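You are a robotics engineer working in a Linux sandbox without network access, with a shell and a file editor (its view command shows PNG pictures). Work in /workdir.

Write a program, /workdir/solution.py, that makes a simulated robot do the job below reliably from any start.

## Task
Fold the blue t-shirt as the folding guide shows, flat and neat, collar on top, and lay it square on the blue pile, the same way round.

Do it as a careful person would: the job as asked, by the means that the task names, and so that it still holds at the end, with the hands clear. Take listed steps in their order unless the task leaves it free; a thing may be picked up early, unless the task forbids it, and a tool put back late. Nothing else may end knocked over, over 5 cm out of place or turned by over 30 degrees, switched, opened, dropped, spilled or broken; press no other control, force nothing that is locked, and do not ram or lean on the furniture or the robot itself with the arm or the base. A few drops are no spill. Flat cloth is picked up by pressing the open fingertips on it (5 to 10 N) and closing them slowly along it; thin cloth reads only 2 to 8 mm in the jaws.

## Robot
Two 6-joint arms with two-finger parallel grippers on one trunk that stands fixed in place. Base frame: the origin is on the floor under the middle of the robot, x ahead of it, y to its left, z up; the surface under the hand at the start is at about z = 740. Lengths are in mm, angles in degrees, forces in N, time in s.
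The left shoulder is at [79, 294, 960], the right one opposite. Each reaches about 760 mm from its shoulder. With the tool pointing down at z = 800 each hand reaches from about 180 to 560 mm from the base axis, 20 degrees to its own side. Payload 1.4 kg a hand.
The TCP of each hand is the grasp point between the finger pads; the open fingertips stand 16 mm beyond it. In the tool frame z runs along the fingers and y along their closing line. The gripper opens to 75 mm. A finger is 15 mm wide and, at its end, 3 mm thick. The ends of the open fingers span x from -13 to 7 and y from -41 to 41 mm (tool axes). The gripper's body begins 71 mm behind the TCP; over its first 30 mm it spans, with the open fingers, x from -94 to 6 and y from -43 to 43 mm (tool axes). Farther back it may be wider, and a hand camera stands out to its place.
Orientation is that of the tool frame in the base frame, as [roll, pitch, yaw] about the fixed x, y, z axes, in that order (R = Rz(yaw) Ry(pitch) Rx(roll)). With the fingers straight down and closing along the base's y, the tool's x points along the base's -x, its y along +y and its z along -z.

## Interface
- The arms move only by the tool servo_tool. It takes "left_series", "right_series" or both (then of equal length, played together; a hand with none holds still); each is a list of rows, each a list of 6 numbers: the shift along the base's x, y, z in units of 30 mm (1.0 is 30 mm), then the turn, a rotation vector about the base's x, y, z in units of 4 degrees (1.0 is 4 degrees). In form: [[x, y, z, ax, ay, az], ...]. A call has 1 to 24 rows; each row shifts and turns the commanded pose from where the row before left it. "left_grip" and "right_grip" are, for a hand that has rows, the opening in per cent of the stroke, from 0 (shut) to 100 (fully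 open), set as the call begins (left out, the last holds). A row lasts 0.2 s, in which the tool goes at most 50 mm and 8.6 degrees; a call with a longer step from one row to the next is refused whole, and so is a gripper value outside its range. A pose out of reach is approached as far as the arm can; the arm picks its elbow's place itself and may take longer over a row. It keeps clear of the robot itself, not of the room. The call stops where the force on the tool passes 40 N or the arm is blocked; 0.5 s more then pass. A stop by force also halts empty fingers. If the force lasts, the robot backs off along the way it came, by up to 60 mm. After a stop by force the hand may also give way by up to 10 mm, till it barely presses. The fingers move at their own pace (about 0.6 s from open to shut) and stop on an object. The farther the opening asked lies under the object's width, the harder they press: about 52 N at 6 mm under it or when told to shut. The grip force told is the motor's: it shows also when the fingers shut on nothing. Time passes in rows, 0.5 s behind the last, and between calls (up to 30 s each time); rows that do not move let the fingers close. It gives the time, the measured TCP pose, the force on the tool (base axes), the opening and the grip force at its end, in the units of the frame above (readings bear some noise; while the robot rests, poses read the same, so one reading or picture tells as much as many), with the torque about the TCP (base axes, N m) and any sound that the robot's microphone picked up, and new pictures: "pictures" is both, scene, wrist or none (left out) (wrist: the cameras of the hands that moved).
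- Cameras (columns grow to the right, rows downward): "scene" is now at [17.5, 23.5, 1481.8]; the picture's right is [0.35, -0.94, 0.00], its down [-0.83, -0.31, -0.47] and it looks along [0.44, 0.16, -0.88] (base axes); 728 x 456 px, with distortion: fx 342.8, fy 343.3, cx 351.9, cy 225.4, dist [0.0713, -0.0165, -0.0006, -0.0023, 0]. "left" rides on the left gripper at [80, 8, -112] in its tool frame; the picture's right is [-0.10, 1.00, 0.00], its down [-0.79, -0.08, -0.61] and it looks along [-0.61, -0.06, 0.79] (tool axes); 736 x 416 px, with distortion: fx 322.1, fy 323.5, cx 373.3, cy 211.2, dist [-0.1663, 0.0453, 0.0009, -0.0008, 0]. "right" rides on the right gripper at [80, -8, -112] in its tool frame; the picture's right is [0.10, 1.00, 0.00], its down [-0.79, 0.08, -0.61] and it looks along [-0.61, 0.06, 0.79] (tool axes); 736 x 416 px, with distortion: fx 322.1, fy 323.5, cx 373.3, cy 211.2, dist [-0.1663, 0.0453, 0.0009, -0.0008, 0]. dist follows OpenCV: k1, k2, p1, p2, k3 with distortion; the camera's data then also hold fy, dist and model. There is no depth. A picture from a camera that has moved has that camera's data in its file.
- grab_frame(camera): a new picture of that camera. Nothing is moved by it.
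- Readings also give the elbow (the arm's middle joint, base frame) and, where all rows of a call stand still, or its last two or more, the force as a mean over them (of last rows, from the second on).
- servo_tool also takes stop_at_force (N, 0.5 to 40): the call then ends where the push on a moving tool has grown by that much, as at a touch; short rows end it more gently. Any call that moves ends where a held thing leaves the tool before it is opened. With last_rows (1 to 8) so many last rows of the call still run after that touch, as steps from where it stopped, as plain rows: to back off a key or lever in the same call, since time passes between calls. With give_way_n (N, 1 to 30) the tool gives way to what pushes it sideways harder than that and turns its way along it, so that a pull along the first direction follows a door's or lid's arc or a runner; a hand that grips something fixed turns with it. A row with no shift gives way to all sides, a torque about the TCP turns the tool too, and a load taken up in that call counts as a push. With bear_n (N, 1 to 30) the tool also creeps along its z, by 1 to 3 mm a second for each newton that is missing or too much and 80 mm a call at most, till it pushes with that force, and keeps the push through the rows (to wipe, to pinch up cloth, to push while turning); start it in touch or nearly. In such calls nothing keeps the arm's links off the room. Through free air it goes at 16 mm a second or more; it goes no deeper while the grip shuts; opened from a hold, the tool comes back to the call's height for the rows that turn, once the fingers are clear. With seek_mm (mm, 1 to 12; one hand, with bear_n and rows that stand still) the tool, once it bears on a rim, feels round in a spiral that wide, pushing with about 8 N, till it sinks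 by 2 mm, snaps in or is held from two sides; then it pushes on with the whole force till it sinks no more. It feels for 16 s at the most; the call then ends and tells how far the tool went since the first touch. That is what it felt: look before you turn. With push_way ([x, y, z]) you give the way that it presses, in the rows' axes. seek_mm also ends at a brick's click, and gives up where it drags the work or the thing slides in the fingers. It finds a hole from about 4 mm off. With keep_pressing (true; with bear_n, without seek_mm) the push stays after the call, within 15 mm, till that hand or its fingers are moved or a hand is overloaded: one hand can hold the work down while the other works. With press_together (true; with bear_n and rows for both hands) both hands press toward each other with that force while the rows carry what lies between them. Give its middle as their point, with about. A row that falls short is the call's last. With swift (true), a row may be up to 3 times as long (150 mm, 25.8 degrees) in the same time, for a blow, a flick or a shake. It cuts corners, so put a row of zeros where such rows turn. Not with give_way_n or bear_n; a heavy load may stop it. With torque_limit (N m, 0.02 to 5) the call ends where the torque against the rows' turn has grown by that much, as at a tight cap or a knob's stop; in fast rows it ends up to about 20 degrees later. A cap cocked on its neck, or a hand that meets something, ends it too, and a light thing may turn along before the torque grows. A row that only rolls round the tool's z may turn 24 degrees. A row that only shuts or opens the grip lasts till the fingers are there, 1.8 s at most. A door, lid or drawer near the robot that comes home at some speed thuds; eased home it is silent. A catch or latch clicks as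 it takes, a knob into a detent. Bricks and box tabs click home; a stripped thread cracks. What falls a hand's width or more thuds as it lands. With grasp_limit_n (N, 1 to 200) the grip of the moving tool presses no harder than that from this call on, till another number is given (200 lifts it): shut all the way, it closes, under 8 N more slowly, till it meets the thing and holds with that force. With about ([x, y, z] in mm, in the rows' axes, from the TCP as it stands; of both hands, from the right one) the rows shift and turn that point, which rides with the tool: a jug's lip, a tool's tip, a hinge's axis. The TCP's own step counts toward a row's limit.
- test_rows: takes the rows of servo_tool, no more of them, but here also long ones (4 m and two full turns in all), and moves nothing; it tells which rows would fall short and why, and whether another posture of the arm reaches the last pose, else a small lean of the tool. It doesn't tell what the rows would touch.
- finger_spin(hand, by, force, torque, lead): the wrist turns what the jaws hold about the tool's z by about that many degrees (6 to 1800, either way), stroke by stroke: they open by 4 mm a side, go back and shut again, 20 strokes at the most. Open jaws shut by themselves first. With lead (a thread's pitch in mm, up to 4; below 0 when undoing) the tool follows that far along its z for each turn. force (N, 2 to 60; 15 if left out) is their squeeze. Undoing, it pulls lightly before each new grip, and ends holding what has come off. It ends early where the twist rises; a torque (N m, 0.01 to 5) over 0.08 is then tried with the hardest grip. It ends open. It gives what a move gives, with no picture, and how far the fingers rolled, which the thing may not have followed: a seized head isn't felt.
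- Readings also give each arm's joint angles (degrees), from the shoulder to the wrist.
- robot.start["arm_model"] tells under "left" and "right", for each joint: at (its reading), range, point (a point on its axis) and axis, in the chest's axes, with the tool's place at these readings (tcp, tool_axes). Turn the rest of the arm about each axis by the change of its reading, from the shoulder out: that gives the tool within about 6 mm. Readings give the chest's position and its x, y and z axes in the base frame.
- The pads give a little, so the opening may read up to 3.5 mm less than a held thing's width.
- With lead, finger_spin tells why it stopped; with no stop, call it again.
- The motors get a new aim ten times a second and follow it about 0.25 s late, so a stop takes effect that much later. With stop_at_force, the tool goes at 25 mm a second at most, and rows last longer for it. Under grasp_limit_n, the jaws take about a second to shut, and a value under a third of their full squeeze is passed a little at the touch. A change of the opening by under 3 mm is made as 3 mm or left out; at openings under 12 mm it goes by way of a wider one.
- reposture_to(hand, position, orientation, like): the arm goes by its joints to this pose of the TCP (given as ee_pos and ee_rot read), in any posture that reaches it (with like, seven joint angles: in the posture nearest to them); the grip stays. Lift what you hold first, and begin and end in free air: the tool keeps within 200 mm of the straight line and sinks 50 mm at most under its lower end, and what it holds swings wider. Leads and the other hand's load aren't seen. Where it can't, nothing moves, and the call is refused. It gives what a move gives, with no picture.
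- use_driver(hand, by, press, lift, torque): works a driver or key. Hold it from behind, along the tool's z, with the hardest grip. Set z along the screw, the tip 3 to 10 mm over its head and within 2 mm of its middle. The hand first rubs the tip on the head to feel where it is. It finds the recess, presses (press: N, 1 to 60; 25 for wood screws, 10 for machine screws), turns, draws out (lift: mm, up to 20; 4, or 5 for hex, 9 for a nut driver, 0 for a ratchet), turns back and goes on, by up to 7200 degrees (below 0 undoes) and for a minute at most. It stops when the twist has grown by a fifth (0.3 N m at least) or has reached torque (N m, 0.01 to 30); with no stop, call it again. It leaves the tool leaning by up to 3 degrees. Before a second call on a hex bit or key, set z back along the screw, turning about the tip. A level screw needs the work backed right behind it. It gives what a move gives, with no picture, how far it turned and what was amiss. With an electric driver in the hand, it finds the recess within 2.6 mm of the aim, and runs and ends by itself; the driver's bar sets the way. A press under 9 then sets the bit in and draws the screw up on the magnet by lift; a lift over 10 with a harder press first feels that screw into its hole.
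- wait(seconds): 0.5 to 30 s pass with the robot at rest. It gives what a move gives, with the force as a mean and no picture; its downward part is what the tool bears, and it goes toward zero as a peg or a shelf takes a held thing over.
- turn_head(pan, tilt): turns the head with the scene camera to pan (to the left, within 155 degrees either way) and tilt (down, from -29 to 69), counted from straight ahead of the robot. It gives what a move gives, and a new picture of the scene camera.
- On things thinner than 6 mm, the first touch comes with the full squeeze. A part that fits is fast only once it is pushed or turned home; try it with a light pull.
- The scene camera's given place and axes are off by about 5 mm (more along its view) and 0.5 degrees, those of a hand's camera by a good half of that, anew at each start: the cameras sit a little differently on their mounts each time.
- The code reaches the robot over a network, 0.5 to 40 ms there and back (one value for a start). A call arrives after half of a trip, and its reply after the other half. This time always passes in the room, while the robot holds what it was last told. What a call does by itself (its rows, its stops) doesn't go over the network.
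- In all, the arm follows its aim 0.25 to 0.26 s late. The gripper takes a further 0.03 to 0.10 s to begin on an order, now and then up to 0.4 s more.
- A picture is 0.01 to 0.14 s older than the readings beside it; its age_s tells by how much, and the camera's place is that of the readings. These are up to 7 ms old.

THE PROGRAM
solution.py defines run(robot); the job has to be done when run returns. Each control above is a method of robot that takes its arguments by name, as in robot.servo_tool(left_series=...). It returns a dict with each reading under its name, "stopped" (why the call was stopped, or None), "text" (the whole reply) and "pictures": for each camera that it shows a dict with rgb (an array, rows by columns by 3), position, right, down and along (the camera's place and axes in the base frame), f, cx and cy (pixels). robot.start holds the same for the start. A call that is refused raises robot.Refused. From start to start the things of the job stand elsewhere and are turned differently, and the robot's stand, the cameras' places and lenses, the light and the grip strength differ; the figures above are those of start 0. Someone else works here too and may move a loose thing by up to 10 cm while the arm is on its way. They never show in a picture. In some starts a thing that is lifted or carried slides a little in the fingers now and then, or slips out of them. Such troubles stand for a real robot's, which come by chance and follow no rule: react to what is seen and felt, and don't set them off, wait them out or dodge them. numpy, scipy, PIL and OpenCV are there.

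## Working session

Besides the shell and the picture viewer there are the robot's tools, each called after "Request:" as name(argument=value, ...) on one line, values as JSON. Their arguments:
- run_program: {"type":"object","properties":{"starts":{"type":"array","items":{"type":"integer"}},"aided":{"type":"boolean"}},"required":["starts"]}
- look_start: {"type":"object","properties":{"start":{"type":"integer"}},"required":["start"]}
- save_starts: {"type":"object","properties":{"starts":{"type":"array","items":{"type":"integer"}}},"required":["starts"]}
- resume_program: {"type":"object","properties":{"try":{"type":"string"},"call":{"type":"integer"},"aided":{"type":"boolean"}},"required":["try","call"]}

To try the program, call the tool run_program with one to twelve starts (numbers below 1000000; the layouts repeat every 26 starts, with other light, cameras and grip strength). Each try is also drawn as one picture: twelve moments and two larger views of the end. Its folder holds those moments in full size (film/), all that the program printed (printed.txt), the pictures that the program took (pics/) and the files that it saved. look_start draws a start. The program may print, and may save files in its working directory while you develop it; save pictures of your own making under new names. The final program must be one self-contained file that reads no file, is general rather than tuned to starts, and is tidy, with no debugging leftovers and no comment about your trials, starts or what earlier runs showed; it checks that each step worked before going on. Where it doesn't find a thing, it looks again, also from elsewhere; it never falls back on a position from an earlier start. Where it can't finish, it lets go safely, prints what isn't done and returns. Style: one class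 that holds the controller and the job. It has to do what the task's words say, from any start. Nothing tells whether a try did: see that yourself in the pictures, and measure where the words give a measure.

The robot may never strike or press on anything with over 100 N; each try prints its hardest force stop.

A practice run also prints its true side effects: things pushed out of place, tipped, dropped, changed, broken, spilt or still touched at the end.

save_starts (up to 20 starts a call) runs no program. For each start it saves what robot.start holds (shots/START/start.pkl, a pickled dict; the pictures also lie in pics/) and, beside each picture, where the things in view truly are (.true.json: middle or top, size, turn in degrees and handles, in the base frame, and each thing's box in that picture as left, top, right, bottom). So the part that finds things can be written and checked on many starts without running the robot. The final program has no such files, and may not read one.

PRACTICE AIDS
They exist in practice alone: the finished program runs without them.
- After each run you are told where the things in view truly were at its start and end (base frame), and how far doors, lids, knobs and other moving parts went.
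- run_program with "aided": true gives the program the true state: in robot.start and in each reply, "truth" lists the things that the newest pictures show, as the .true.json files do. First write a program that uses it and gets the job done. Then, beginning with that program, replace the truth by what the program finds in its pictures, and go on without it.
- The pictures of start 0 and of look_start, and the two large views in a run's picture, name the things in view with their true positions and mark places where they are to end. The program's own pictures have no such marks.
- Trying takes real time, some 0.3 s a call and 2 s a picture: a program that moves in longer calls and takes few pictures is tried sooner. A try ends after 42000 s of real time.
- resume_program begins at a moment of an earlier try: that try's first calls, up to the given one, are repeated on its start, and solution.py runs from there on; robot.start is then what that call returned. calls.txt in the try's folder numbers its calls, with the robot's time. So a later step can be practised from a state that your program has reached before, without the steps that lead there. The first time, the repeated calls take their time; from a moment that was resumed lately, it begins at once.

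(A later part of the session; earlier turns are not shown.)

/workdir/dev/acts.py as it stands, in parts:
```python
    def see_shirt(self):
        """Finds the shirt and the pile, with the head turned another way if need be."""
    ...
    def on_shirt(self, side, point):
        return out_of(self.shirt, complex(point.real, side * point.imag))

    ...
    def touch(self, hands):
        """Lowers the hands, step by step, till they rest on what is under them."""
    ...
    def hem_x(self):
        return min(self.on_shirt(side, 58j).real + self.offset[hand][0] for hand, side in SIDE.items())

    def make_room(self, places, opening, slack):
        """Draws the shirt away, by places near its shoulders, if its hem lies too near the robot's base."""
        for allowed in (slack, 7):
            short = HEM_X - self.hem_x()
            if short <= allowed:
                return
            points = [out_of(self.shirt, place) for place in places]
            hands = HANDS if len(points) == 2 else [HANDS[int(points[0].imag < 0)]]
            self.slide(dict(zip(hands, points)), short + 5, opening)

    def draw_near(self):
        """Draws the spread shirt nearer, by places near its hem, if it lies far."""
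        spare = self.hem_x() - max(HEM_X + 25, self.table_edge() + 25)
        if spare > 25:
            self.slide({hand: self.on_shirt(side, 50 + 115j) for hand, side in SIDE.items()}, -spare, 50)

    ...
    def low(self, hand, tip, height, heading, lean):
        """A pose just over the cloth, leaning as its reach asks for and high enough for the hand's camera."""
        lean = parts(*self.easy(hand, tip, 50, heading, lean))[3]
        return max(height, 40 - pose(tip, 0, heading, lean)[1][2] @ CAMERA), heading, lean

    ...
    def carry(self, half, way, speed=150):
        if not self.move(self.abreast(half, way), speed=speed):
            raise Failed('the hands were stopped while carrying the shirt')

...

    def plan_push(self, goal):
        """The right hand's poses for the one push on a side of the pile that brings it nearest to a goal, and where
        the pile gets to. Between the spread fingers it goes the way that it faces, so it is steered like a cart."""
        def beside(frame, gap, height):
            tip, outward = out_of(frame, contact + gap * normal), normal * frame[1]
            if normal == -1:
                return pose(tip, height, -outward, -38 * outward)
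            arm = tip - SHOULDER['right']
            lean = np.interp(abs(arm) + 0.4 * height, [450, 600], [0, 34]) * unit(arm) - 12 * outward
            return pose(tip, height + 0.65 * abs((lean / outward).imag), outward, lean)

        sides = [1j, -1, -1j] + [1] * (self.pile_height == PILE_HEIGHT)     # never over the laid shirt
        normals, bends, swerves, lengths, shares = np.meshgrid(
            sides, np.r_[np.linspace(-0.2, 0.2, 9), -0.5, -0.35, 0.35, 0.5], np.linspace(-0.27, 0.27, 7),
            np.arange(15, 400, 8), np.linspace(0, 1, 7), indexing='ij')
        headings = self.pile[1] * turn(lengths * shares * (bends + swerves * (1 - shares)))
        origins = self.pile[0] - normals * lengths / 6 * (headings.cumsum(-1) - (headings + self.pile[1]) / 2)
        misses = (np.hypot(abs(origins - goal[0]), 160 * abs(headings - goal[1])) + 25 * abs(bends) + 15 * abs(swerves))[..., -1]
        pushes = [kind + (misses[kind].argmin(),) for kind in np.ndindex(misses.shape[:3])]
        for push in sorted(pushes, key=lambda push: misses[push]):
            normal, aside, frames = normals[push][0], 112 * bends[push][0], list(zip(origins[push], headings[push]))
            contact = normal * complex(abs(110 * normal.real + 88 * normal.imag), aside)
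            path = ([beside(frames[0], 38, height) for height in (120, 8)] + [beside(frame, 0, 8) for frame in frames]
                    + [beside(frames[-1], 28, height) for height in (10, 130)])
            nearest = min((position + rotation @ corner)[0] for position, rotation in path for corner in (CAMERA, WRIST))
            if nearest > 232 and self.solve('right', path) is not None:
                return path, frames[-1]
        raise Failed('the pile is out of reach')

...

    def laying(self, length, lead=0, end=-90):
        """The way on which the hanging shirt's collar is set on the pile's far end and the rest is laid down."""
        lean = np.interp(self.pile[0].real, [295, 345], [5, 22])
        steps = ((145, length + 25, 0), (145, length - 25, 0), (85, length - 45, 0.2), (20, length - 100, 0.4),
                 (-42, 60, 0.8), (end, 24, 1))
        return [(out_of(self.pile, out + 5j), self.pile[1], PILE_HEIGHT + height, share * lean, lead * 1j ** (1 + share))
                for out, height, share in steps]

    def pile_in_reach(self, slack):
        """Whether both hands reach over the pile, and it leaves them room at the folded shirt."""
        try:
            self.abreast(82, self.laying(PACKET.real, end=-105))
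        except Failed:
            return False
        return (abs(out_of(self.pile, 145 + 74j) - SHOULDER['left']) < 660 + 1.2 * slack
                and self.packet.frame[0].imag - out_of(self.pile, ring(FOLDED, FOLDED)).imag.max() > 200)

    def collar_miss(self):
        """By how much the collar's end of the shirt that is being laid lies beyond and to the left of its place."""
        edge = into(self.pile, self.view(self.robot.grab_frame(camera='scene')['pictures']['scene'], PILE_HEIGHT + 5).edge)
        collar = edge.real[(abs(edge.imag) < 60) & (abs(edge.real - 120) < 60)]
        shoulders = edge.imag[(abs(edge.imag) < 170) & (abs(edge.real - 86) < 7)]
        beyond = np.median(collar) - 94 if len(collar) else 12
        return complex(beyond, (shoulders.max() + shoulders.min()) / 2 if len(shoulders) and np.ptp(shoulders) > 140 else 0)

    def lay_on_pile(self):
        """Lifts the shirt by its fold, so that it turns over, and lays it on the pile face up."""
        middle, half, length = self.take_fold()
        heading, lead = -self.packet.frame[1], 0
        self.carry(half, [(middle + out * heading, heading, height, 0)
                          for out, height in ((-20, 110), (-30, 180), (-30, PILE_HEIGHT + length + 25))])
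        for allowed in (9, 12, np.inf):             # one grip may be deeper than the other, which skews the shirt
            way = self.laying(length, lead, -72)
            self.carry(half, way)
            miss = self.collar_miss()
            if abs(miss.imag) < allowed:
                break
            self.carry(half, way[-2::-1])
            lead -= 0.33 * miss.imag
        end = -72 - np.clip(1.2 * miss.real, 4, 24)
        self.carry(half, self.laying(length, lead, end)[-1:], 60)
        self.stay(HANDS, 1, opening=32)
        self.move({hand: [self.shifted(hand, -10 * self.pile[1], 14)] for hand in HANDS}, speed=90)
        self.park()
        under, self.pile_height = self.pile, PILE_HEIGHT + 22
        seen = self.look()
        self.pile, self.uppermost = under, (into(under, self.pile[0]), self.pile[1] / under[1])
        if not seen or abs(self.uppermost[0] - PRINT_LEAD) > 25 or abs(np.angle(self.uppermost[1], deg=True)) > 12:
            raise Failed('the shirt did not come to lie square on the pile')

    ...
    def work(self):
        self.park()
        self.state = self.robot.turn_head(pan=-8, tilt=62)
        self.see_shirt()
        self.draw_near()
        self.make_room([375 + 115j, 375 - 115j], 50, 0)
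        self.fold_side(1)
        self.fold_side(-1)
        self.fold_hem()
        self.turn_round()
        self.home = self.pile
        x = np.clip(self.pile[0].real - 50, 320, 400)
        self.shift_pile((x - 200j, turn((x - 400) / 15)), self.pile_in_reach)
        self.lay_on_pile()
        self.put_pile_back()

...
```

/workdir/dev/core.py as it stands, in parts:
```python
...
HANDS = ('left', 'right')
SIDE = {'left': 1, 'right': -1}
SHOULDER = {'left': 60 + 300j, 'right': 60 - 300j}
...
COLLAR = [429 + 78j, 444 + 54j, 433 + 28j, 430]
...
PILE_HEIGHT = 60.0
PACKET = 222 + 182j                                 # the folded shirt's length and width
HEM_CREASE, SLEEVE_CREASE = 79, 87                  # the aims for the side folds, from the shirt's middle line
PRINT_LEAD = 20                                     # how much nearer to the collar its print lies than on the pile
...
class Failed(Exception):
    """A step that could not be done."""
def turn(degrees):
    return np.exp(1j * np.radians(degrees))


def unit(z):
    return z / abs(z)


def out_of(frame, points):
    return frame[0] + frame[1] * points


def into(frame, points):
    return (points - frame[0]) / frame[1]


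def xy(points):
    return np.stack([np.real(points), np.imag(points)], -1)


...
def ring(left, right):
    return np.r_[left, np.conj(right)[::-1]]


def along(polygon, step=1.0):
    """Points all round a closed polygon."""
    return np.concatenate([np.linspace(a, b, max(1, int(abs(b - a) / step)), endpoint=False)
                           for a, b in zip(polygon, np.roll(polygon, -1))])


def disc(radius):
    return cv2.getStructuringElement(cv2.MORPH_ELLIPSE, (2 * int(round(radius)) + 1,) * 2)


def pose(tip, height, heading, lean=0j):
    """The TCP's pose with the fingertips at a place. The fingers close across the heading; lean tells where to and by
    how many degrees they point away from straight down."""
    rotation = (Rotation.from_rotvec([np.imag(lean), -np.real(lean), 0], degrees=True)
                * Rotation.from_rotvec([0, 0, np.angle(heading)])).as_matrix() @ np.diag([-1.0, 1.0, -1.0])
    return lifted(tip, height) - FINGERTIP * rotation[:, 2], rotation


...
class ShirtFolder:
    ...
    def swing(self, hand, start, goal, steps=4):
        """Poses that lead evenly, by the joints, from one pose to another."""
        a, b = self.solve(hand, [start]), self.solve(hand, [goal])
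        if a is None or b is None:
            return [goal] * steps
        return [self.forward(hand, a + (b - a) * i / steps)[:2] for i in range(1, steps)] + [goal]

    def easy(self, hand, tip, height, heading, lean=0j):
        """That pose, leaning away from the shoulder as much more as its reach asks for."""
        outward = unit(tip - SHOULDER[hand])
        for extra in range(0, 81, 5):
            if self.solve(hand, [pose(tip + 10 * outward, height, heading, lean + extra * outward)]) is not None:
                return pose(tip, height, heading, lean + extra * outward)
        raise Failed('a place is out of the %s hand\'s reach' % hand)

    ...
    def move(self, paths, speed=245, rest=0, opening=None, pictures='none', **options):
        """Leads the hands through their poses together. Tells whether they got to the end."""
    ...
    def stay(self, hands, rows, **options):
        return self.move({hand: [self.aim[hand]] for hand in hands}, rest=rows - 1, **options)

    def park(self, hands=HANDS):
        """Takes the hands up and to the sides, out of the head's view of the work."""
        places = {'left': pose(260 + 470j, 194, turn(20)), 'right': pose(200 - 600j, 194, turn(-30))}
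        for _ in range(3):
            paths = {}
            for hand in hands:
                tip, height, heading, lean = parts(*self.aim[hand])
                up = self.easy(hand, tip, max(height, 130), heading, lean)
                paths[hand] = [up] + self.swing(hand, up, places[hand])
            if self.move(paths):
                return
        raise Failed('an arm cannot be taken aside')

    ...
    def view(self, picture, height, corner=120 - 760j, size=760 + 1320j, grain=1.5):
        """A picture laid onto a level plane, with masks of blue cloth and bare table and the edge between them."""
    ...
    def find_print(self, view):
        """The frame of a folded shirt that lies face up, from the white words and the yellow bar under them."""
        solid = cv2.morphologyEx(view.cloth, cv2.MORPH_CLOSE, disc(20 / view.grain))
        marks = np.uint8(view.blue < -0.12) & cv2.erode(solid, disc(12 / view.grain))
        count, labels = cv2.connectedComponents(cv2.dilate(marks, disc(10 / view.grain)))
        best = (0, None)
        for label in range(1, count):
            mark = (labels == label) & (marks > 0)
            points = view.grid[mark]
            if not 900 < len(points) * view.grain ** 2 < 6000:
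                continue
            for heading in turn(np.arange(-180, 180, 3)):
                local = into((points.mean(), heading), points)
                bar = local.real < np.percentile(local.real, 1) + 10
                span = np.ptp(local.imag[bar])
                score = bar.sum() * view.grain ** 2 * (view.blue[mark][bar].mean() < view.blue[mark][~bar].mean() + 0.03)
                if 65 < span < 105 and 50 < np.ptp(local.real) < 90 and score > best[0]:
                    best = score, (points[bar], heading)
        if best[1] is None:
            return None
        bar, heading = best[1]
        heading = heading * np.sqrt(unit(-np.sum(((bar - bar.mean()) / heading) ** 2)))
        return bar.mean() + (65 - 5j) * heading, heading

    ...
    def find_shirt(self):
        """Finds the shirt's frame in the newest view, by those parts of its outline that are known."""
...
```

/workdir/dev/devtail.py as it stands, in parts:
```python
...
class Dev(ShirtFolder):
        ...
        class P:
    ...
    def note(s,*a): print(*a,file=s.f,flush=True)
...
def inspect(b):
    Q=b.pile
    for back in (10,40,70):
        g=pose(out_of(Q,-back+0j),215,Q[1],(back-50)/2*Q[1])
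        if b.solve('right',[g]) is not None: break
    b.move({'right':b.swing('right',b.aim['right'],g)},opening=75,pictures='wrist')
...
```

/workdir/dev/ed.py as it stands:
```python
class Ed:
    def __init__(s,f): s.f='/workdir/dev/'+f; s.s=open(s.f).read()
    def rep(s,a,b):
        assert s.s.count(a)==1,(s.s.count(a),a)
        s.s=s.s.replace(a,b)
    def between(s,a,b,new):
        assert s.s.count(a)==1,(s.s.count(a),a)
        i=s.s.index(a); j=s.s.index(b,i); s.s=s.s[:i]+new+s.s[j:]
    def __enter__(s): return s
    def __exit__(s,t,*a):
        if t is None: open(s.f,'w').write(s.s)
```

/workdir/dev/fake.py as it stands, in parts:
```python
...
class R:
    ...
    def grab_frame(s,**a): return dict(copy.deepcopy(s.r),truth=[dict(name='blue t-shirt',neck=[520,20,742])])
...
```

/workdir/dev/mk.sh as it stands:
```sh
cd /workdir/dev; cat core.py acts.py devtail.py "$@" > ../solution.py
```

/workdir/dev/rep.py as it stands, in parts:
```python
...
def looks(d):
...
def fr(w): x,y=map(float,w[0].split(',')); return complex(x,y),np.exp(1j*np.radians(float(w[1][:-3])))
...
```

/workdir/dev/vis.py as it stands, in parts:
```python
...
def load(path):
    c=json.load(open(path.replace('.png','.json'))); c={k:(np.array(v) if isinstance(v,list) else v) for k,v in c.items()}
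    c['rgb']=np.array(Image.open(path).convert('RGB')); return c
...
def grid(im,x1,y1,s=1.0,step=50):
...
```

View /tmp/a.png

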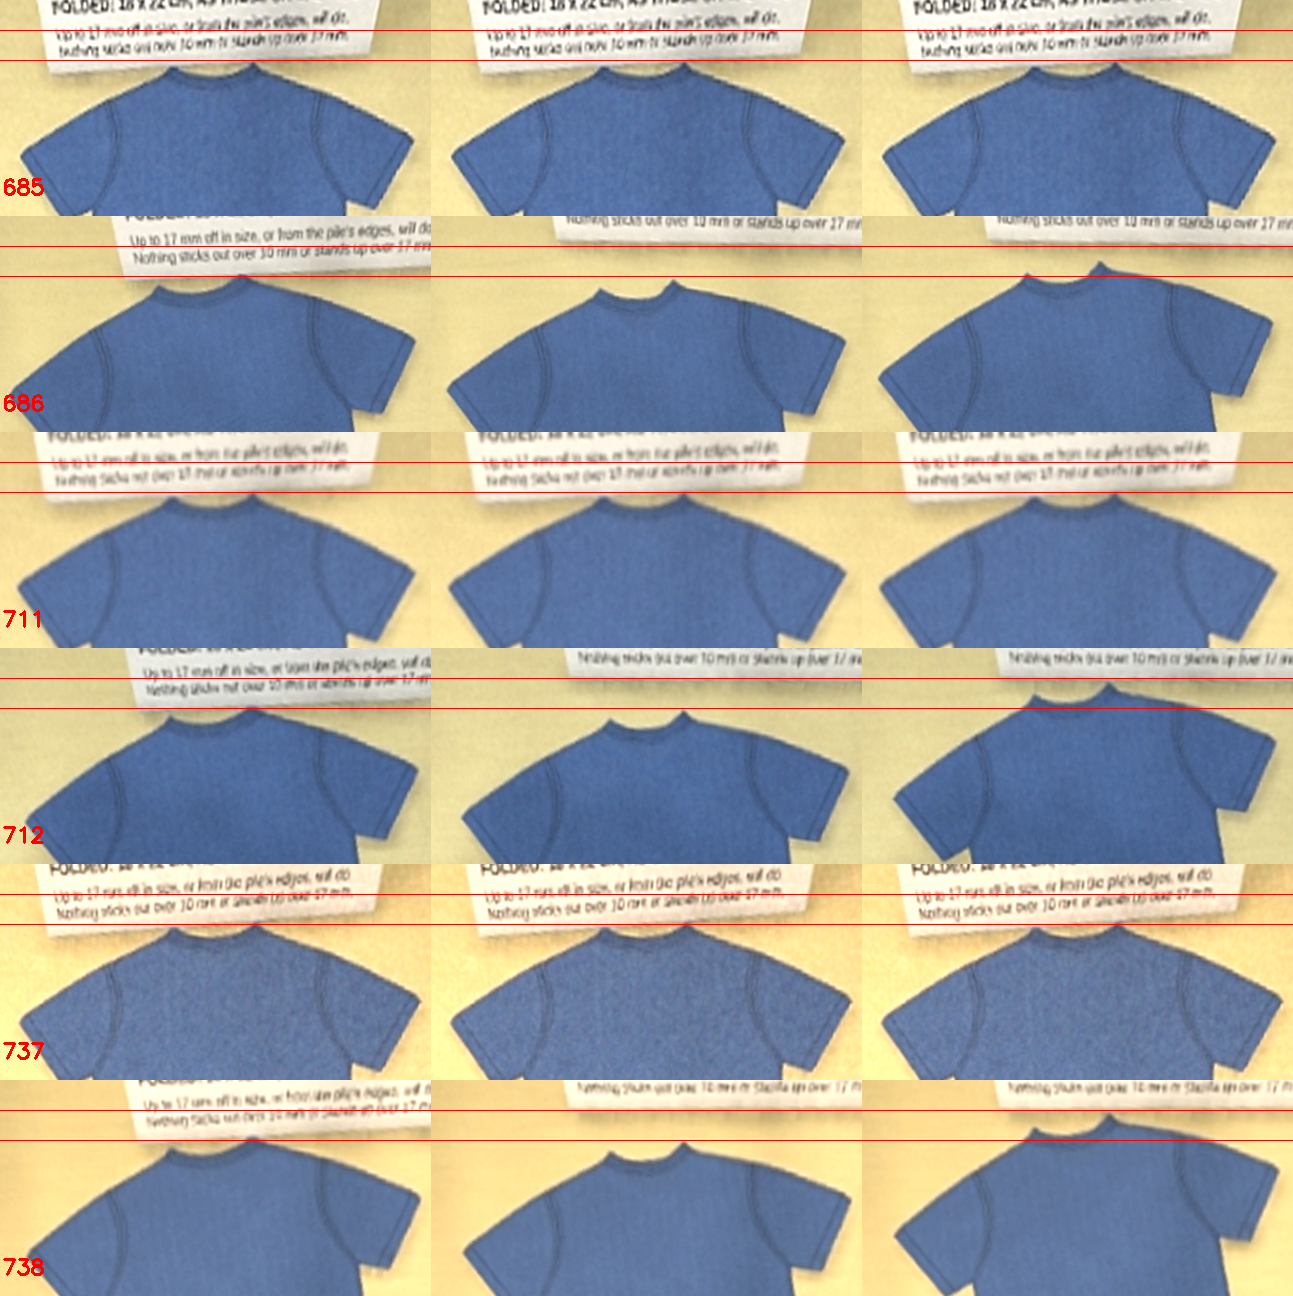

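```bash
cd /workdir/dev; python - <<'E'
from ed import Ed
with Ed('core.py') as e:
    e.rep("""        for _ in range(3):
            paths = {}
            for hand in hands:
""","""        for group in [hands] + [[hand] for hand in hands[::-1]] + [hands]:      # singly, if they are in each other's way
            paths = {}
            for hand in group:
""")
    e.rep("            if self.move(paths):\n                return\n        raise Failed('an arm","            if self.move(paths) and len(group) == len(hands):\n                return\n        raise Failed('an arm")
    e.rep("        best = (0, None)\n        for label","        best = (0, None)\n        headings = self.pile[1] * turn(np.arange(-60, 61, 3)) if self.pile else turn(np.arange(-180, 180, 3))\n        for label")
    e.rep("for heading in turn(np.arange(-180, 180, 3)):\n                local","for heading in headings:\n                local")
    e.rep("= 79, 87 ","= 83, 91 ")
with Ed('acts.py') as e:
    e.rep("""        return min(self.on_shirt(side, 58j).real + self.offset[hand][0] for hand, side in SIDE.items())
""","""        return min(self.on_shirt(side, 80j).real + self.offset[hand][0] for hand, side in SIDE.items())
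""")
    e.rep("    def make_room(self",'''    def catch(self):
        """A place on the foot of what stands on the tips of the collar, if anything does."""
        other = cv2.morphologyEx(1 - (self.scene.table | self.scene.cloth), cv2.MORPH_OPEN, disc(8))
        other = into(self.shirt, self.scene.grid[other > 0])
        other = other[(abs(other.real - 460) < 60) & (abs(other.imag) < 200)]
        if abs(other.real + 1j * abs(other.imag) - COLLAR[1]).min(initial=np.inf) > 4.5:
            return None
        return out_of(self.shirt, other[(other.real + abs(other.imag - other.imag.mean())).argmin()])

    def free_collar(self):
        """Holds the shirt down and eases the guide off its collar, which would drag it along."""
        foot = self.catch()
        for depth in (24, 36):
            if self.catch() is None:
                return
            pusher, holder = sorted(HANDS, key=lambda hand: abs(foot - SHOULDER[hand]))
            hold = [self.easy(holder, self.on_shirt(SIDE[holder], 55 + 45j), height, self.shirt[1]) for height in (70, 11)]
            height, *stance = self.low(pusher, foot + depth, 20, unit(foot - SHOULDER[pusher]), 0j)
            push = [pose(foot + 0.3 * (height - 20) + step, height, *stance) for step in (-20, depth, -20)]
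            above = self.easy(pusher, foot - 20, height + 40, *stance)
            if (self.move({holder: self.swing(holder, self.aim[holder], hold[0]) + hold[1:]}, opening=75) and self.touch([holder])
                    and self.move({pusher: self.swing(pusher, self.aim[pusher], above)}, opening=60)):
                self.move({pusher: push}, speed=60)
            self.park([pusher])
            self.park([holder])
            self.see_shirt()

    def make_room(self''')
    e.rep("        self.draw_near()\n","        self.free_collar()\n        self.draw_near()\n")
    e.rep("for height in (120, 8)] + [beside(frame, 0, 8) for frame in frames]","for height in (120, 8)] + [beside(frame, 0, 12) for frame in frames]")
    e.rep("for height in (10, 130)])","for height in (12, 130)])")
E
cat > t2.py <<'E'
import sys; sys.path.insert(0,'/workdir/dev')
from rep import looks, fr, load
import glob,ast,re
def collar(self,picture):
        edge = into(self.pile, self.view(picture, PILE_HEIGHT + 5).edge)
        model = along(ring([425 + 84j] + COLLAR, [425 + 84j] + COLLAR), 3)
        model = model[model.real > 425.5] - COLLAR[-1]
        necks, headings = np.meshgrid((np.arange(80, 140, 2)[:, None] + 1j * np.arange(-44, 45, 2)), turn(np.arange(-16, 17, 2)))
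        gaps = cKDTree(xy(edge)).query(xy(necks[..., None] + headings[..., None] * model), distance_upper_bound=8)[0]
        cost=np.minimum(gaps, 8).mean(-1); best = cost.argmin()
        out=[]
        for r in (70,86,necks.flat[best].real-12):
            s = edge.imag[(abs(edge.imag) < 170) & (abs(edge.real - r) < 4)]; out.append((int(s.max(initial=0)),int(s.min(initial=0))))
        return necks.flat[best], round(np.angle(headings.flat[best],deg=True)), cost.min().round(1),out
def run(robot):
    b=Dev(robot)
    for d in sorted(glob.glob('/workdir/runs/063*')):
        L=[l for l in looks(d) if l['stage']=='lay_on_pile'][1:-1]; T=open(d+'/log.txt').read()
        K=[l for l in T.split('STAGE lay_on_pile')[1].split('\n') if ' look ' in l][1:]
        for l,k in zip(L,K):
            a,c=k.split(' look ')[1].split(' PILE '); t=ast.literal_eval(a); P=ast.literal_eval(c)
            b.pile=fr(l['pile']); F=(complex(*P[0][0]),turn(P[0][1]+90))
            print(d[-3:],*collar(b,load(l['f'])),'true',np.round(into(F,complex(*t['neck'][:2]))),'pile err',np.round(into(F,b.pile[0])),round(np.angle(b.pile[1]/F[1],deg=True)),T.split('UPPERMOST')[1].split('\n')[0])
    R={}
    for d in sorted(glob.glob('/workdir/runs/06[1368]*')):
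        l=looks(d)[0]; b.shirt=fr(l['shirt']); b.scene=b.view(load(l['f']),3); b.find_shirt(); R.setdefault(int(d[-3:])%26,[]).append(b.catch() and np.round(b.catch()))
    print({k:R[k] for k in sorted(R) if any(R[k])}, sorted(R))
E
sh mk.sh t2.py; python fake.py 24
```

```text
733 (110+4j) 2 2.5 [(91, -93), (88, -93), (87, -92)] true (120-2j) pile err (3+2j) 1  (25-7j) 3
734 (112-12j) -4 4.0 [(0, -98), (0, -98), (0, -98)] true (118-11j) pile err (-8-4j) 1  (19-11j) -6
736 (108-6j) -2 2.1 [(91, -93), (88, -92), (86, -90)] true (111-6j) pile err (-0+3j) 2  (14-6j) 1
737 (108-6j) -4 2.8 [(96, -87), (90, -87), (86, -84)] true (112-15j) pile err (3-11j) 2  (22-7j) -3
738 (100-14j) -6 2.8 [(92, -106), (86, -105), (83, -103)] true (104-19j) pile err (3+3j) 1  (10-21j) -1
739 (106+6j) -6 2.8 [(99, -82), (100, -78), (100, -75)] true (113+0j) pile err (-4+2j) 2  (24-2j) -6
739 (104-2j) -6 2.5 [(99, -81), (100, -81), (100, -79)] true (113-5j) pile err (-4+2j) 2  (24-2j) -6
742 (108+14j) 2 2.3 [(102, -81), (103, -68), (101, -64)] true (116+17j) pile err (-12-4j) 0  (20+10j) 0
742 (104+4j) 2 2.8 [(99, -81), (98, -80), (97, -78)] true (117+4j) pile err (-12-4j) 0  (20+10j) 0
745 (114+4j) -10 1.8 [(92, -107), (91, -105), (90, -89)] true (117-31j) pile err (1-5j) 1  (15-21j) -10
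746 (94+4j) 4 1.0 [(92, -86), (90, -83), (90, -83)] true (94+4j) pile err (1+3j) 2  (21-13j) 4
747 (112-22j) -4 2.9 [(94, -109), (90, -108), (75, -106)] true (117-26j) pile err (2-2j) 1  (13-34j) -12
750 (124-14j) -16 6.8 [(96, -88), (92, -86), (85, -82)] true (111-2j) pile err (3-3j) 1  (13-13j) 0
753 (106-4j) 4 2.2 [(96, -87), (96, -88), (96, -87)] true (123-7j) pile err (3+6j) -2  (37+0j) -5
{9: [np.complex128(710-40j), np.complex128(718-52j), np.complex128(701-56j), np.complex128(710-40j), np.complex128(718-52j)], 10: [np.complex128(645+35j), np.complex128(645+41j), np.complex128(645+41j), np.complex128(662+47j), np.complex128(645+35j), np.complex128(645+41j)]} [0, 1, 2, 3, 4, 5, 6, 8, 9, 10, 11, 12, 13, 14, 15, 16, 17, 18, 19, 21, 22, 23, 25]
time 0.0
```

```bash
cd /workdir/dev; python - <<'E'
from ed import Ed
with Ed('acts.py') as e:
    e.between("    def laying(self","    def pile_in_reach",'''    def laying(self, length, end, aside=0, lead=0):
        """The way on which the hanging shirt's collar is drawn onto the pile's far end and the rest is laid down."""
        lean = np.interp(self.pile[0].real, [295, 345], [5, 22])
        steps = ((145, length + 25, 0), (145, length - 55, 0), (85, length - 70, 0.2), (20, length - 118, 0.4),
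                 (-42, 56, 0.8), (end, 24, 1))
        return [(out_of(self.pile, complex(out, 5 + aside * (1 - 0.75 * share))), self.pile[1], PILE_HEIGHT + height,
                 share * lean, lead * 1j ** (1 + share)) for out, height, share in steps]

''')
    e.rep("self.laying(PACKET.real, end=-105)","self.laying(PACKET.real, -105)")
    e.between("    def collar_miss(self","    def lay_on_pile",'''    def collar_miss(self):
        """By how much the collar's end of the shirt that is being laid lies beyond and to the left of its place, and
        by how many degrees it is turned."""
        edge = into(self.pile, self.view(self.robot.grab_frame(camera='scene')['pictures']['scene'], PILE_HEIGHT + 5).edge)
        collar = edge.real[(abs(edge.imag) < 60) & (abs(edge.real - 120) < 60)]
        if len(collar) == 0:
            return 12, 0, 0
        sides = edge.imag[(abs(edge.imag) < 170) & (abs(edge.real - 82) < 7)]       # the outer of shirt and pile
        model = along(ring(COLLAR, COLLAR) - COLLAR[-1], 3)
        necks, angles = np.meshgrid(np.arange(80, 140, 2)[:, None] + 1j * np.arange(-44, 45, 2), np.arange(-14, 15))
        gaps = cKDTree(xy(edge)).query(xy(out_of((necks[..., None], turn(angles[..., None])), model[model.real > -0.5])),
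                                       distance_upper_bound=8)[0].clip(0, 8).mean(-1)
        return (np.median(collar) - 94, sides.max() + sides.min() if len(sides) and np.ptp(sides) > 140 else 0,
                angles.flat[gaps.argmin()] if gaps.min() < 4.5 else 0)

''')
    e.between("        heading, lead = -self.packet","        self.stay(HANDS, 1, opening=32)",'''        heading, aside, lead = -self.packet.frame[1], 0, 0
        self.carry(half, [(middle + out * heading, heading, height, 0)
                          for out, height in ((-20, 110), (-30, 180), (-30, PILE_HEIGHT + length + 25))])
        self.probe(half, length)
        for allowed in (1, 1.3, np.inf):            # one grip may be deeper than the other, which skews the shirt
            way = self.laying(length, -72, aside, lead)
            self.carry(half, way)
            beyond, left, angle = self.collar_miss()
            if max(abs(left) / 13, abs(angle) / 7) < allowed:
                break
            self.carry(half, way[-2::-1])
            aside, lead = aside - 0.7 * (left - angle), lead - 0.9 * angle - 0.1 * left
        self.carry(half, self.laying(length, -72 - np.clip(1.2 * beyond, 4, 24), aside, lead)[-1:], 60)
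''')
with Ed('devtail.py') as e:
    e.rep("    def plan_push(","""    def probe(s,half,length):
        for a,l in s.probes:
            way=s.laying(length,-72,a,l); s.carry(half,way); s.note('PROBE',a,l); s.collar_miss(); s.carry(half,way[-2::-1])
    probes=()
    def put_pile_back(s):
        if s.side_view and s.pile_height>PILE_HEIGHT:
            s.side_view=False; h=-1j*s.pile[1]; g=s.easy('left',out_of(s.pile,160j),52,h,45*h)
            s.move({'left':s.swing('left',s.aim['left'],g)},opening=75,pictures='wrist'); s.park(['left'])
        super().put_pile_back()
    side_view=True
    def plan_push(""")
E
cat > p5.py <<'E'
def run(robot):
    b=Dev(robot); b.probes=[(),((20,0),),(),((0,10),),((-20,0),),((0,-10),)][b.start%6]; b.run(); b.note('UPPERMOST',np.round(b.uppermost[0]),round(np.angle(b.uppermost[1],deg=True)))
    if b.pile_height>PILE_HEIGHT: inspect(b)
E
sed -n '/def lay_on_pile/,/def put_pile_back/p' acts.py; cat dry.py; sh mk.sh dry.py; python fake.py 24 /workdir/runs/055_start610/pics/116_scene.png 2>&1 | tail; sh mk.sh p5.py;  python fake.py 9 /workdir/runs/068_start737/pics/003_scene.png 2>&1 | tail -5
```

```text
    def lay_on_pile(self):
        """Lifts the shirt by its fold, so that it turns over, and lays it on the pile face up."""
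        middle, half, length = self.take_fold()
        heading, aside, lead = -self.packet.frame[1], 0, 0
        self.carry(half, [(middle + out * heading, heading, height, 0)
                          for out, height in ((-20, 110), (-30, 180), (-30, PILE_HEIGHT + length + 25))])
        self.probe(half, length)
        for allowed in (1, 1.3, np.inf):            # one grip may be deeper than the other, which skews the shirt
            way = self.laying(length, -72, aside, lead)
            self.carry(half, way)
            beyond, left, angle = self.collar_miss()
            if max(abs(left) / 13, abs(angle) / 7) < allowed:
                break
            self.carry(half, way[-2::-1])
            aside, lead = aside - 0.7 * (left - angle), lead - 0.9 * angle - 0.1 * left
        self.carry(half, self.laying(length, -72 - np.clip(1.2 * beyond, 4, 24), aside, lead)[-1:], 60)
        self.stay(HANDS, 1, opening=32)
        self.move({hand: [self.shifted(hand, -10 * self.pile[1], 14)] for hand in HANDS}, speed=90)
        self.park()
        under, self.pile_height = self.pile, PILE_HEIGHT + 22
        seen = self.look()
        self.pile, self.uppermost = under, (into(under, self.pile[0]), self.pile[1] / under[1])
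        if not seen or abs(self.uppermost[0] - PRINT_LEAD) > 25 or abs(np.angle(self.uppermost[1], deg=True)) > 12:
            raise Failed('the shirt did not come to lie square on the pile')

    def put_pile_back(self):
def run(robot):
    b=Dev(robot); b.locate=lambda *a:(0j,1); b.park(); b.pile=(338-425j,turn(-8))
    def t(f,*a):
        try: f(*a)
        except Failed as e: print(e)
    if len(sys.argv)<3:
        b.see_shirt(); print(b.table_edge()); t(b.draw_near); t(b.make_room,[375+115j,375-115j],50,0); t(b.fold_corner,1); t(b.fold_corner,-1); t(b.fold_sleeve,1); t(b.fold_sleeve,-1); b.halves={1:[80j,420+90j],-1:[80j,420+90j]}; t(b.fold_hem); b.run()
    else:
        b.see_packet(1); t(b.turn_round); b.home=b.pile; t(b.shift_pile,(340-195j,1),b.pile_in_reach); b.holds=lambda *a:True; b.see_packet(-1)
        look=b.look
        def l(*a): r=look(*a); b.pile=(400-190j,turn(0)); return r
        b.look=l; t(b.lay_on_pile); print(b.pile_in_reach(0)); t(b.give_up)
True
time 101.0
The job is not finished: the hem's corner cannot be folded in
time 143.69999999999996
```

Request:
run_program(starts=[763,764,758,761,766,767,769,770,774,775,777,778], aided=true)

```text
start 763: the program ran to its end; ended at 257 s after 158 calls; force stops 0; side effects: none; picture: runs/069_start763/film.png
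truly, at the start (base frame, mm): blue t-shirt middle [496.0, -63.0, 742.0], its own corners (two of the hem, then the upper outer ends) [[271.0, -238.0, 742.0], [258.0, 94.0, 742.0], [600.0, 194.0, 743.0], [620.0, -311.0, 743.0]], the middle of its top edge [698.0, -55.0, 742.0], 100% lying open; folded blue t-shirt middle [330.0, -359.0, 792.0], turned -99.0 degrees; folded blue t-shirt middle [332.0, -368.0, 771.0], turned -98.0 degrees; folded blue t-shirt middle [338.0, -365.0, 750.0], turned -100.0 degrees
truly, at the end (base frame, mm): blue t-shirt middle [313.0, -353.0, 815.0], its own corners (two of the hem, then the upper outer ends) [[407.0, -337.0, 807.0], [364.0, -431.0, 806.0], [363.0, -328.0, 816.0], [382.0, -393.0, 803.0]], the middle of its top edge [433.0, -373.0, 804.0], 29% lying open; folded blue t-shirt middle [334.0, -358.0, 792.0], turned -97.0 degrees; folded blue t-shirt middle [337.0, -365.0, 771.0], turned -96.0 degrees; folded blue t-shirt middle [345.0, -363.0, 750.0], turned -94.0 degrees

start 764: the program ran to its end; ended at 241 s after 153 calls; force stops 0; side effects: none; picture: runs/069_start764/film.png
truly, at the start (base frame, mm): blue t-shirt middle [424.0, 65.0, 742.0], its own corners (two of the hem, then the upper outer ends) [[218.0, -132.0, 742.0], [172.0, 198.0, 742.0], [503.0, 331.0, 743.0], [571.0, -168.0, 743.0]], the middle of its top edge [625.0, 93.0, 742.0], 100% lying open; folded blue t-shirt middle [292.0, -367.0, 792.0], turned -91.0 degrees; folded blue t-shirt middle [296.0, -374.0, 771.0], turned -89.0 degrees; folded blue t-shirt middle [301.0, -370.0, 750.0], turned -92.0 degrees; folding guide middle [743.0, -16.0, 873.0], turned -87.0 degrees
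truly, at the end (base frame, mm): blue t-shirt middle [280.0, -358.0, 816.0], its own corners (two of the hem, then the upper outer ends) [[392.0, -308.0, 807.0], [359.0, -418.0, 806.0], [292.0, -331.0, 824.0], [302.0, -422.0, 812.0]], the middle of its top edge [391.0, -357.0, 804.0], 27% lying open; folded blue t-shirt middle [295.0, -363.0, 792.0], turned -98.0 degrees; folded blue t-shirt middle [298.0, -374.0, 771.0], turned -97.0 degrees; folded blue t-shirt middle [299.0, -375.0, 750.0], turned -97.0 degrees

start 758: the program ran to its end; ended at 219 s after 153 calls; force stops 0; side effects: none; picture: runs/069_start758/film.png
truly, at the start (base frame, mm): blue t-shirt middle [510.0, 69.0, 742.0], its own corners (two of the hem, then the upper outer ends) [[289.0, -112.0, 742.0], [268.0, 220.0, 742.0], [608.0, 328.0, 743.0], [639.0, -176.0, 743.0]], the middle of its top edge [712.0, 81.0, 742.0], 100% lying open; folded blue t-shirt middle [449.0, -331.0, 792.0], turned -65.0 degrees; folded blue t-shirt middle [455.0, -340.0, 771.0], turned -64.0 degrees; folded blue t-shirt middle [458.0, -331.0, 750.0], turned -67.0 degrees
truly, at the end (base frame, mm): blue t-shirt middle [448.0, -347.0, 817.0], its own corners (two of the hem, then the upper outer ends) [[532.0, -279.0, 807.0], [566.0, -363.0, 807.0], [454.0, -308.0, 818.0], [511.0, -382.0, 823.0]], the middle of its top edge [561.0, -346.0, 815.0], 27% lying open; folded blue t-shirt middle [441.0, -330.0, 792.0], turned -68.0 degrees; folded blue t-shirt middle [450.0, -335.0, 771.0], turned -67.0 degrees; folded blue t-shirt middle [451.0, -330.0, 750.0], turned -66.0 degrees
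The job is not finished: the shirt did not come to lie square on the pile

start 761: the program ran to its end; ended at 238 s after 150 calls; force stops 0; side effects: none; picture: runs/069_start761/film.png
truly, at the start (base frame, mm): blue t-shirt middle [429.0, 80.0, 742.0], its own corners (two of the hem, then the upper outer ends) [[204.0, -97.0, 742.0], [190.0, 236.0, 742.0], [532.0, 337.0, 743.0], [554.0, -168.0, 743.0]], the middle of its top edge [631.0, 88.0, 742.0], 100% lying open; folded blue t-shirt middle [376.0, -356.0, 792.0], turned -104.0 degrees; folded blue t-shirt middle [377.0, -366.0, 771.0], turned -103.0 degrees; folded blue t-shirt middle [384.0, -359.0, 750.0], turned -105.0 degrees
truly, at the end (base frame, mm): blue t-shirt middle [358.0, -348.0, 816.0], its own corners (two of the hem, then the upper outer ends) [[470.0, -346.0, 809.0], [410.0, -432.0, 805.0], [407.0, -309.0, 820.0], [409.0, -402.0, 812.0]], the middle of its top edge [463.0, -392.0, 804.0], 28% lying open; folded blue t-shirt middle [371.0, -355.0, 792.0], turned -109.0 degrees; folded blue t-shirt middle [371.0, -360.0, 771.0], turned -108.0 degrees; folded blue t-shirt middle [376.0, -360.0, 750.0], turned -108.0 degrees

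start 766: the program ran to its end; ended at 234 s after 150 calls; force stops 0; side effects: none; picture: runs/069_start766/film.png
truly, at the start (base frame, mm): blue t-shirt middle [435.0, 61.0, 742.0], its own corners (two of the hem, then the upper outer ends) [[248.0, -154.0, 742.0], [171.0, 170.0, 742.0], [487.0, 332.0, 744.0], [605.0, -158.0, 743.0]], the middle of its top edge [632.0, 108.0, 742.0], 100% lying open; folded blue t-shirt middle [418.0, -345.0, 792.0], turned -93.0 degrees; folded blue t-shirt middle [421.0, -354.0, 771.0], turned -92.0 degrees; folded blue t-shirt middle [426.0, -350.0, 750.0], turned -95.0 degrees
truly, at the end (base frame, mm): blue t-shirt middle [394.0, -340.0, 814.0], its own corners (two of the hem, then the upper outer ends) [[478.0, -305.0, 811.0], [486.0, -410.0, 807.0], [464.0, -309.0, 822.0], [454.0, -374.0, 808.0]], the middle of its top edge [512.0, -320.0, 804.0], 30% lying open; folded blue t-shirt middle [418.0, -337.0, 792.0], turned -91.0 degrees; folded blue t-shirt middle [423.0, -343.0, 771.0], turned -90.0 degrees; folded blue t-shirt middle [427.0, -343.0, 750.0], turned -91.0 degrees

start 767: the program ran to its end; ended at 137 s after 94 calls; force stops 0; side effects: none; picture: runs/069_start767/film.png
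truly, at the start (base frame, mm): blue t-shirt middle [482.0, -13.0, 742.0], its own corners (two of the hem, then the upper outer ends) [[258.0, -190.0, 742.0], [242.0, 143.0, 742.0], [584.0, 245.0, 743.0], [608.0, -259.0, 743.0]], the middle of its top edge [684.0, -3.0, 742.0], 100% lying open; folded blue t-shirt middle [482.0, -486.0, 792.0], turned -83.0 degrees; folded blue t-shirt middle [489.0, -487.0, 771.0], turned -82.0 degrees; folded blue t-shirt middle [494.0, -481.0, 750.0], turned -85.0 degrees
truly, at the end (base frame, mm): blue t-shirt middle [445.0, -9.0, 747.0], its own corners (two of the hem, then the upper outer ends) [[230.0, -34.0, 750.0], [233.0, -15.0, 755.0], [550.0, -67.0, 754.0], [536.0, 64.0, 763.0]], the middle of its top edge [646.0, 0.0, 742.0], 50% lying open; folded blue t-shirt middle [482.0, -486.0, 792.0], turned -83.0 degrees; folded blue t-shirt middle [489.0, -487.0, 771.0], turned -82.0 degrees; folded blue t-shirt middle [494.0, -481.0, 750.0], turned -85.0 degrees
The job is not finished: the hem cannot be taken

start 769: the program ran to its end; ended at 147 s after 96 calls; force stops 0; side effects: none; picture: runs/069_start769/film.png
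truly, at the start (base frame, mm): blue t-shirt middle [448.0, 32.0, 742.0], its own corners (two of the hem, then the upper outer ends) [[259.0, -182.0, 742.0], [184.0, 142.0, 742.0], [502.0, 304.0, 743.0], [616.0, -188.0, 743.0]], the middle of its top edge [645.0, 78.0, 742.0], 100% lying open; folded blue t-shirt middle [306.0, -451.0, 792.0], turned -93.0 degrees; folded blue t-shirt middle [309.0, -460.0, 771.0], turned -92.0 degrees; folded blue t-shirt middle [314.0, -456.0, 750.0], turned -94.0 degrees; folding guide middle [777.0, -96.0, 873.0], turned -90.0 degrees
truly, at the end (base frame, mm): blue t-shirt middle [460.0, 36.0, 747.0], its own corners (two of the hem, then the upper outer ends) [[252.0, -33.0, 756.0], [261.0, -13.0, 759.0], [577.0, 25.0, 756.0], [550.0, 126.0, 762.0]], the middle of its top edge [652.0, 82.0, 742.0], 51% lying open; folded blue t-shirt middle [306.0, -451.0, 792.0], turned -93.0 degrees; folded blue t-shirt middle [309.0, -460.0, 771.0], turned -92.0 degrees; folded blue t-shirt middle [314.0, -456.0, 750.0], turned -94.0 degrees
The job is not finished: the hem cannot be taken

start 770: the program ran to its end; ended at 285 s after 187 calls; force stops 8, the hardest at 59 N; side effects: family pile was pushed out of place; picture: runs/069_start770/film.png
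truly, at the start (base frame, mm): blue t-shirt middle [464.0, 58.0, 742.0], its own corners (two of the hem, then the upper outer ends) [[225.0, -100.0, 742.0], [238.0, 233.0, 742.0], [588.0, 305.0, 743.0], [568.0, -199.0, 743.0]], the middle of its top edge [666.0, 50.0, 742.0], 100% lying open; folded blue t-shirt middle [330.0, -466.0, 792.0], turned -81.0 degrees; folded blue t-shirt middle [336.0, -467.0, 771.0], turned -80.0 degrees; folded blue t-shirt middle [341.0, -461.0, 750.0], turned -83.0 degrees
truly, at the end (base frame, mm): blue t-shirt middle [323.0, 101.0, 753.0], its own corners (two of the hem, then the upper outer ends) [[247.0, 129.0, 746.0], [244.0, 114.0, 747.0], [301.0, 160.0, 745.0], [282.0, 65.0, 761.0]], the middle of its top edge [210.0, 142.0, 742.0], 27% lying open; folded blue t-shirt middle [358.0, -620.0, 771.0], turned -86.0 degrees; folded blue t-shirt middle [364.0, -638.0, 750.0], turned -87.0 degrees; folded blue t-shirt middle [346.0, -458.0, 750.0], turned -82.0 degrees
The job is not finished: the pile cannot be pushed to its place

start 774: the program ran to its end; ended at 230 s after 141 calls; force stops 0; side effects: none; picture: runs/069_start774/film.png
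truly, at the start (base frame, mm): blue t-shirt middle [431.0, 130.0, 742.0], its own corners (two of the hem, then the upper outer ends) [[222.0, -64.0, 742.0], [180.0, 266.0, 742.0], [513.0, 395.0, 743.0], [576.0, -106.0, 743.0]], the middle of its top edge [632.0, 156.0, 742.0], 100% lying open; folded blue t-shirt middle [303.0, -322.0, 792.0], turned -77.0 degrees; folded blue t-shirt middle [309.0, -323.0, 771.0], turned -76.0 degrees; folded blue t-shirt middle [313.0, -315.0, 750.0], turned -79.0 degrees
truly, at the end (base frame, mm): blue t-shirt middle [284.0, -326.0, 816.0], its own corners (two of the hem, then the upper outer ends) [[372.0, -283.0, 812.0], [374.0, -362.0, 810.0], [330.0, -280.0, 820.0], [335.0, -375.0, 824.0]], the middle of its top edge [400.0, -310.0, 804.0], 27% lying open; folded blue t-shirt middle [300.0, -325.0, 792.0], turned -84.0 degrees; folded blue t-shirt middle [306.0, -326.0, 771.0], turned -84.0 degrees; folded blue t-shirt middle [312.0, -325.0, 750.0], turned -84.0 degrees

start 775: the program ran to its end; ended at 241 s after 150 calls; force stops 0; side effects: none; picture: runs/069_start775/film.png
truly, at the start (base frame, mm): blue t-shirt middle [478.0, 24.0, 742.0], its own corners (two of the hem, then the upper outer ends) [[260.0, -160.0, 742.0], [234.0, 172.0, 742.0], [572.0, 284.0, 743.0], [612.0, -219.0, 743.0]], the middle of its top edge [680.0, 40.0, 742.0], 100% lying open; folded blue t-shirt middle [416.0, -446.0, 792.0], turned -98.0 degrees; folded blue t-shirt middle [419.0, -456.0, 771.0], turned -96.0 degrees; folded blue t-shirt middle [424.0, -453.0, 750.0], turned -99.0 degrees
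truly, at the end (base frame, mm): blue t-shirt middle [396.0, -441.0, 815.0], its own corners (two of the hem, then the upper outer ends) [[481.0, -422.0, 815.0], [461.0, -498.0, 808.0], [451.0, -408.0, 820.0], [436.0, -488.0, 822.0]], the middle of its top edge [521.0, -453.0, 804.0], 30% lying open; folded blue t-shirt middle [413.0, -437.0, 792.0], turned -94.0 degrees; folded blue t-shirt middle [419.0, -443.0, 771.0], turned -93.0 degrees; folded blue t-shirt middle [424.0, -441.0, 750.0], turned -92.0 degrees

start 777: the program ran to its end; ended at 218 s after 145 calls; force stops 0; side effects: none; picture: runs/069_start777/film.png
truly, at the start (base frame, mm): blue t-shirt middle [429.0, 39.0, 742.0], its own corners (two of the hem, then the upper outer ends) [[201.0, -133.0, 742.0], [194.0, 200.0, 742.0], [539.0, 293.0, 743.0], [549.0, -211.0, 743.0]], the middle of its top edge [632.0, 43.0, 742.0], 100% lying open; folded blue t-shirt middle [374.0, -425.0, 792.0], turned -65.0 degrees; folded blue t-shirt middle [379.0, -434.0, 771.0], turned -64.0 degrees; folded blue t-shirt middle [382.0, -426.0, 750.0], turned -67.0 degrees
truly, at the end (base frame, mm): blue t-shirt middle [362.0, -433.0, 817.0], its own corners (two of the hem, then the upper outer ends) [[424.0, -374.0, 807.0], [416.0, -450.0, 806.0], [410.0, -367.0, 821.0], [431.0, -459.0, 803.0]], the middle of its top edge [485.0, -386.0, 804.0], 30% lying open; folded blue t-shirt middle [377.0, -421.0, 792.0], turned -70.0 degrees; folded blue t-shirt middle [381.0, -429.0, 771.0], turned -69.0 degrees; folded blue t-shirt middle [383.0, -428.0, 750.0], turned -69.0 degrees

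start 778: the program ran to its end; ended at 228 s after 143 calls; force stops 0; side effects: none; picture: runs/069_start778/film.png
truly, at the start (base frame, mm): blue t-shirt middle [454.0, -22.0, 742.0], its own corners (two of the hem, then the upper outer ends) [[218.0, -183.0, 742.0], [227.0, 150.0, 742.0], [573.0, 227.0, 742.0], [563.0, -277.0, 743.0]], the middle of its top edge [657.0, -27.0, 742.0], 100% lying open; folded blue t-shirt middle [338.0, -425.0, 792.0], turned -98.0 degrees; folded blue t-shirt middle [340.0, -433.0, 771.0], turned -97.0 degrees; folded blue t-shirt middle [346.0, -430.0, 750.0], turned -100.0 degrees
truly, at the end (base frame, mm): blue t-shirt middle [299.0, -404.0, 818.0], its own corners (two of the hem, then the upper outer ends) [[375.0, -394.0, 807.0], [368.0, -444.0, 806.0], [374.0, -396.0, 815.0], [346.0, -469.0, 810.0]], the middle of its top edge [413.0, -450.0, 804.0], 28% lying open; folded blue t-shirt middle [325.0, -418.0, 792.0], turned -109.0 degrees; folded blue t-shirt middle [326.0, -430.0, 771.0], turned -108.0 degrees; folded blue t-shirt middle [329.0, -430.0, 750.0], turned -107.0 degrees
```

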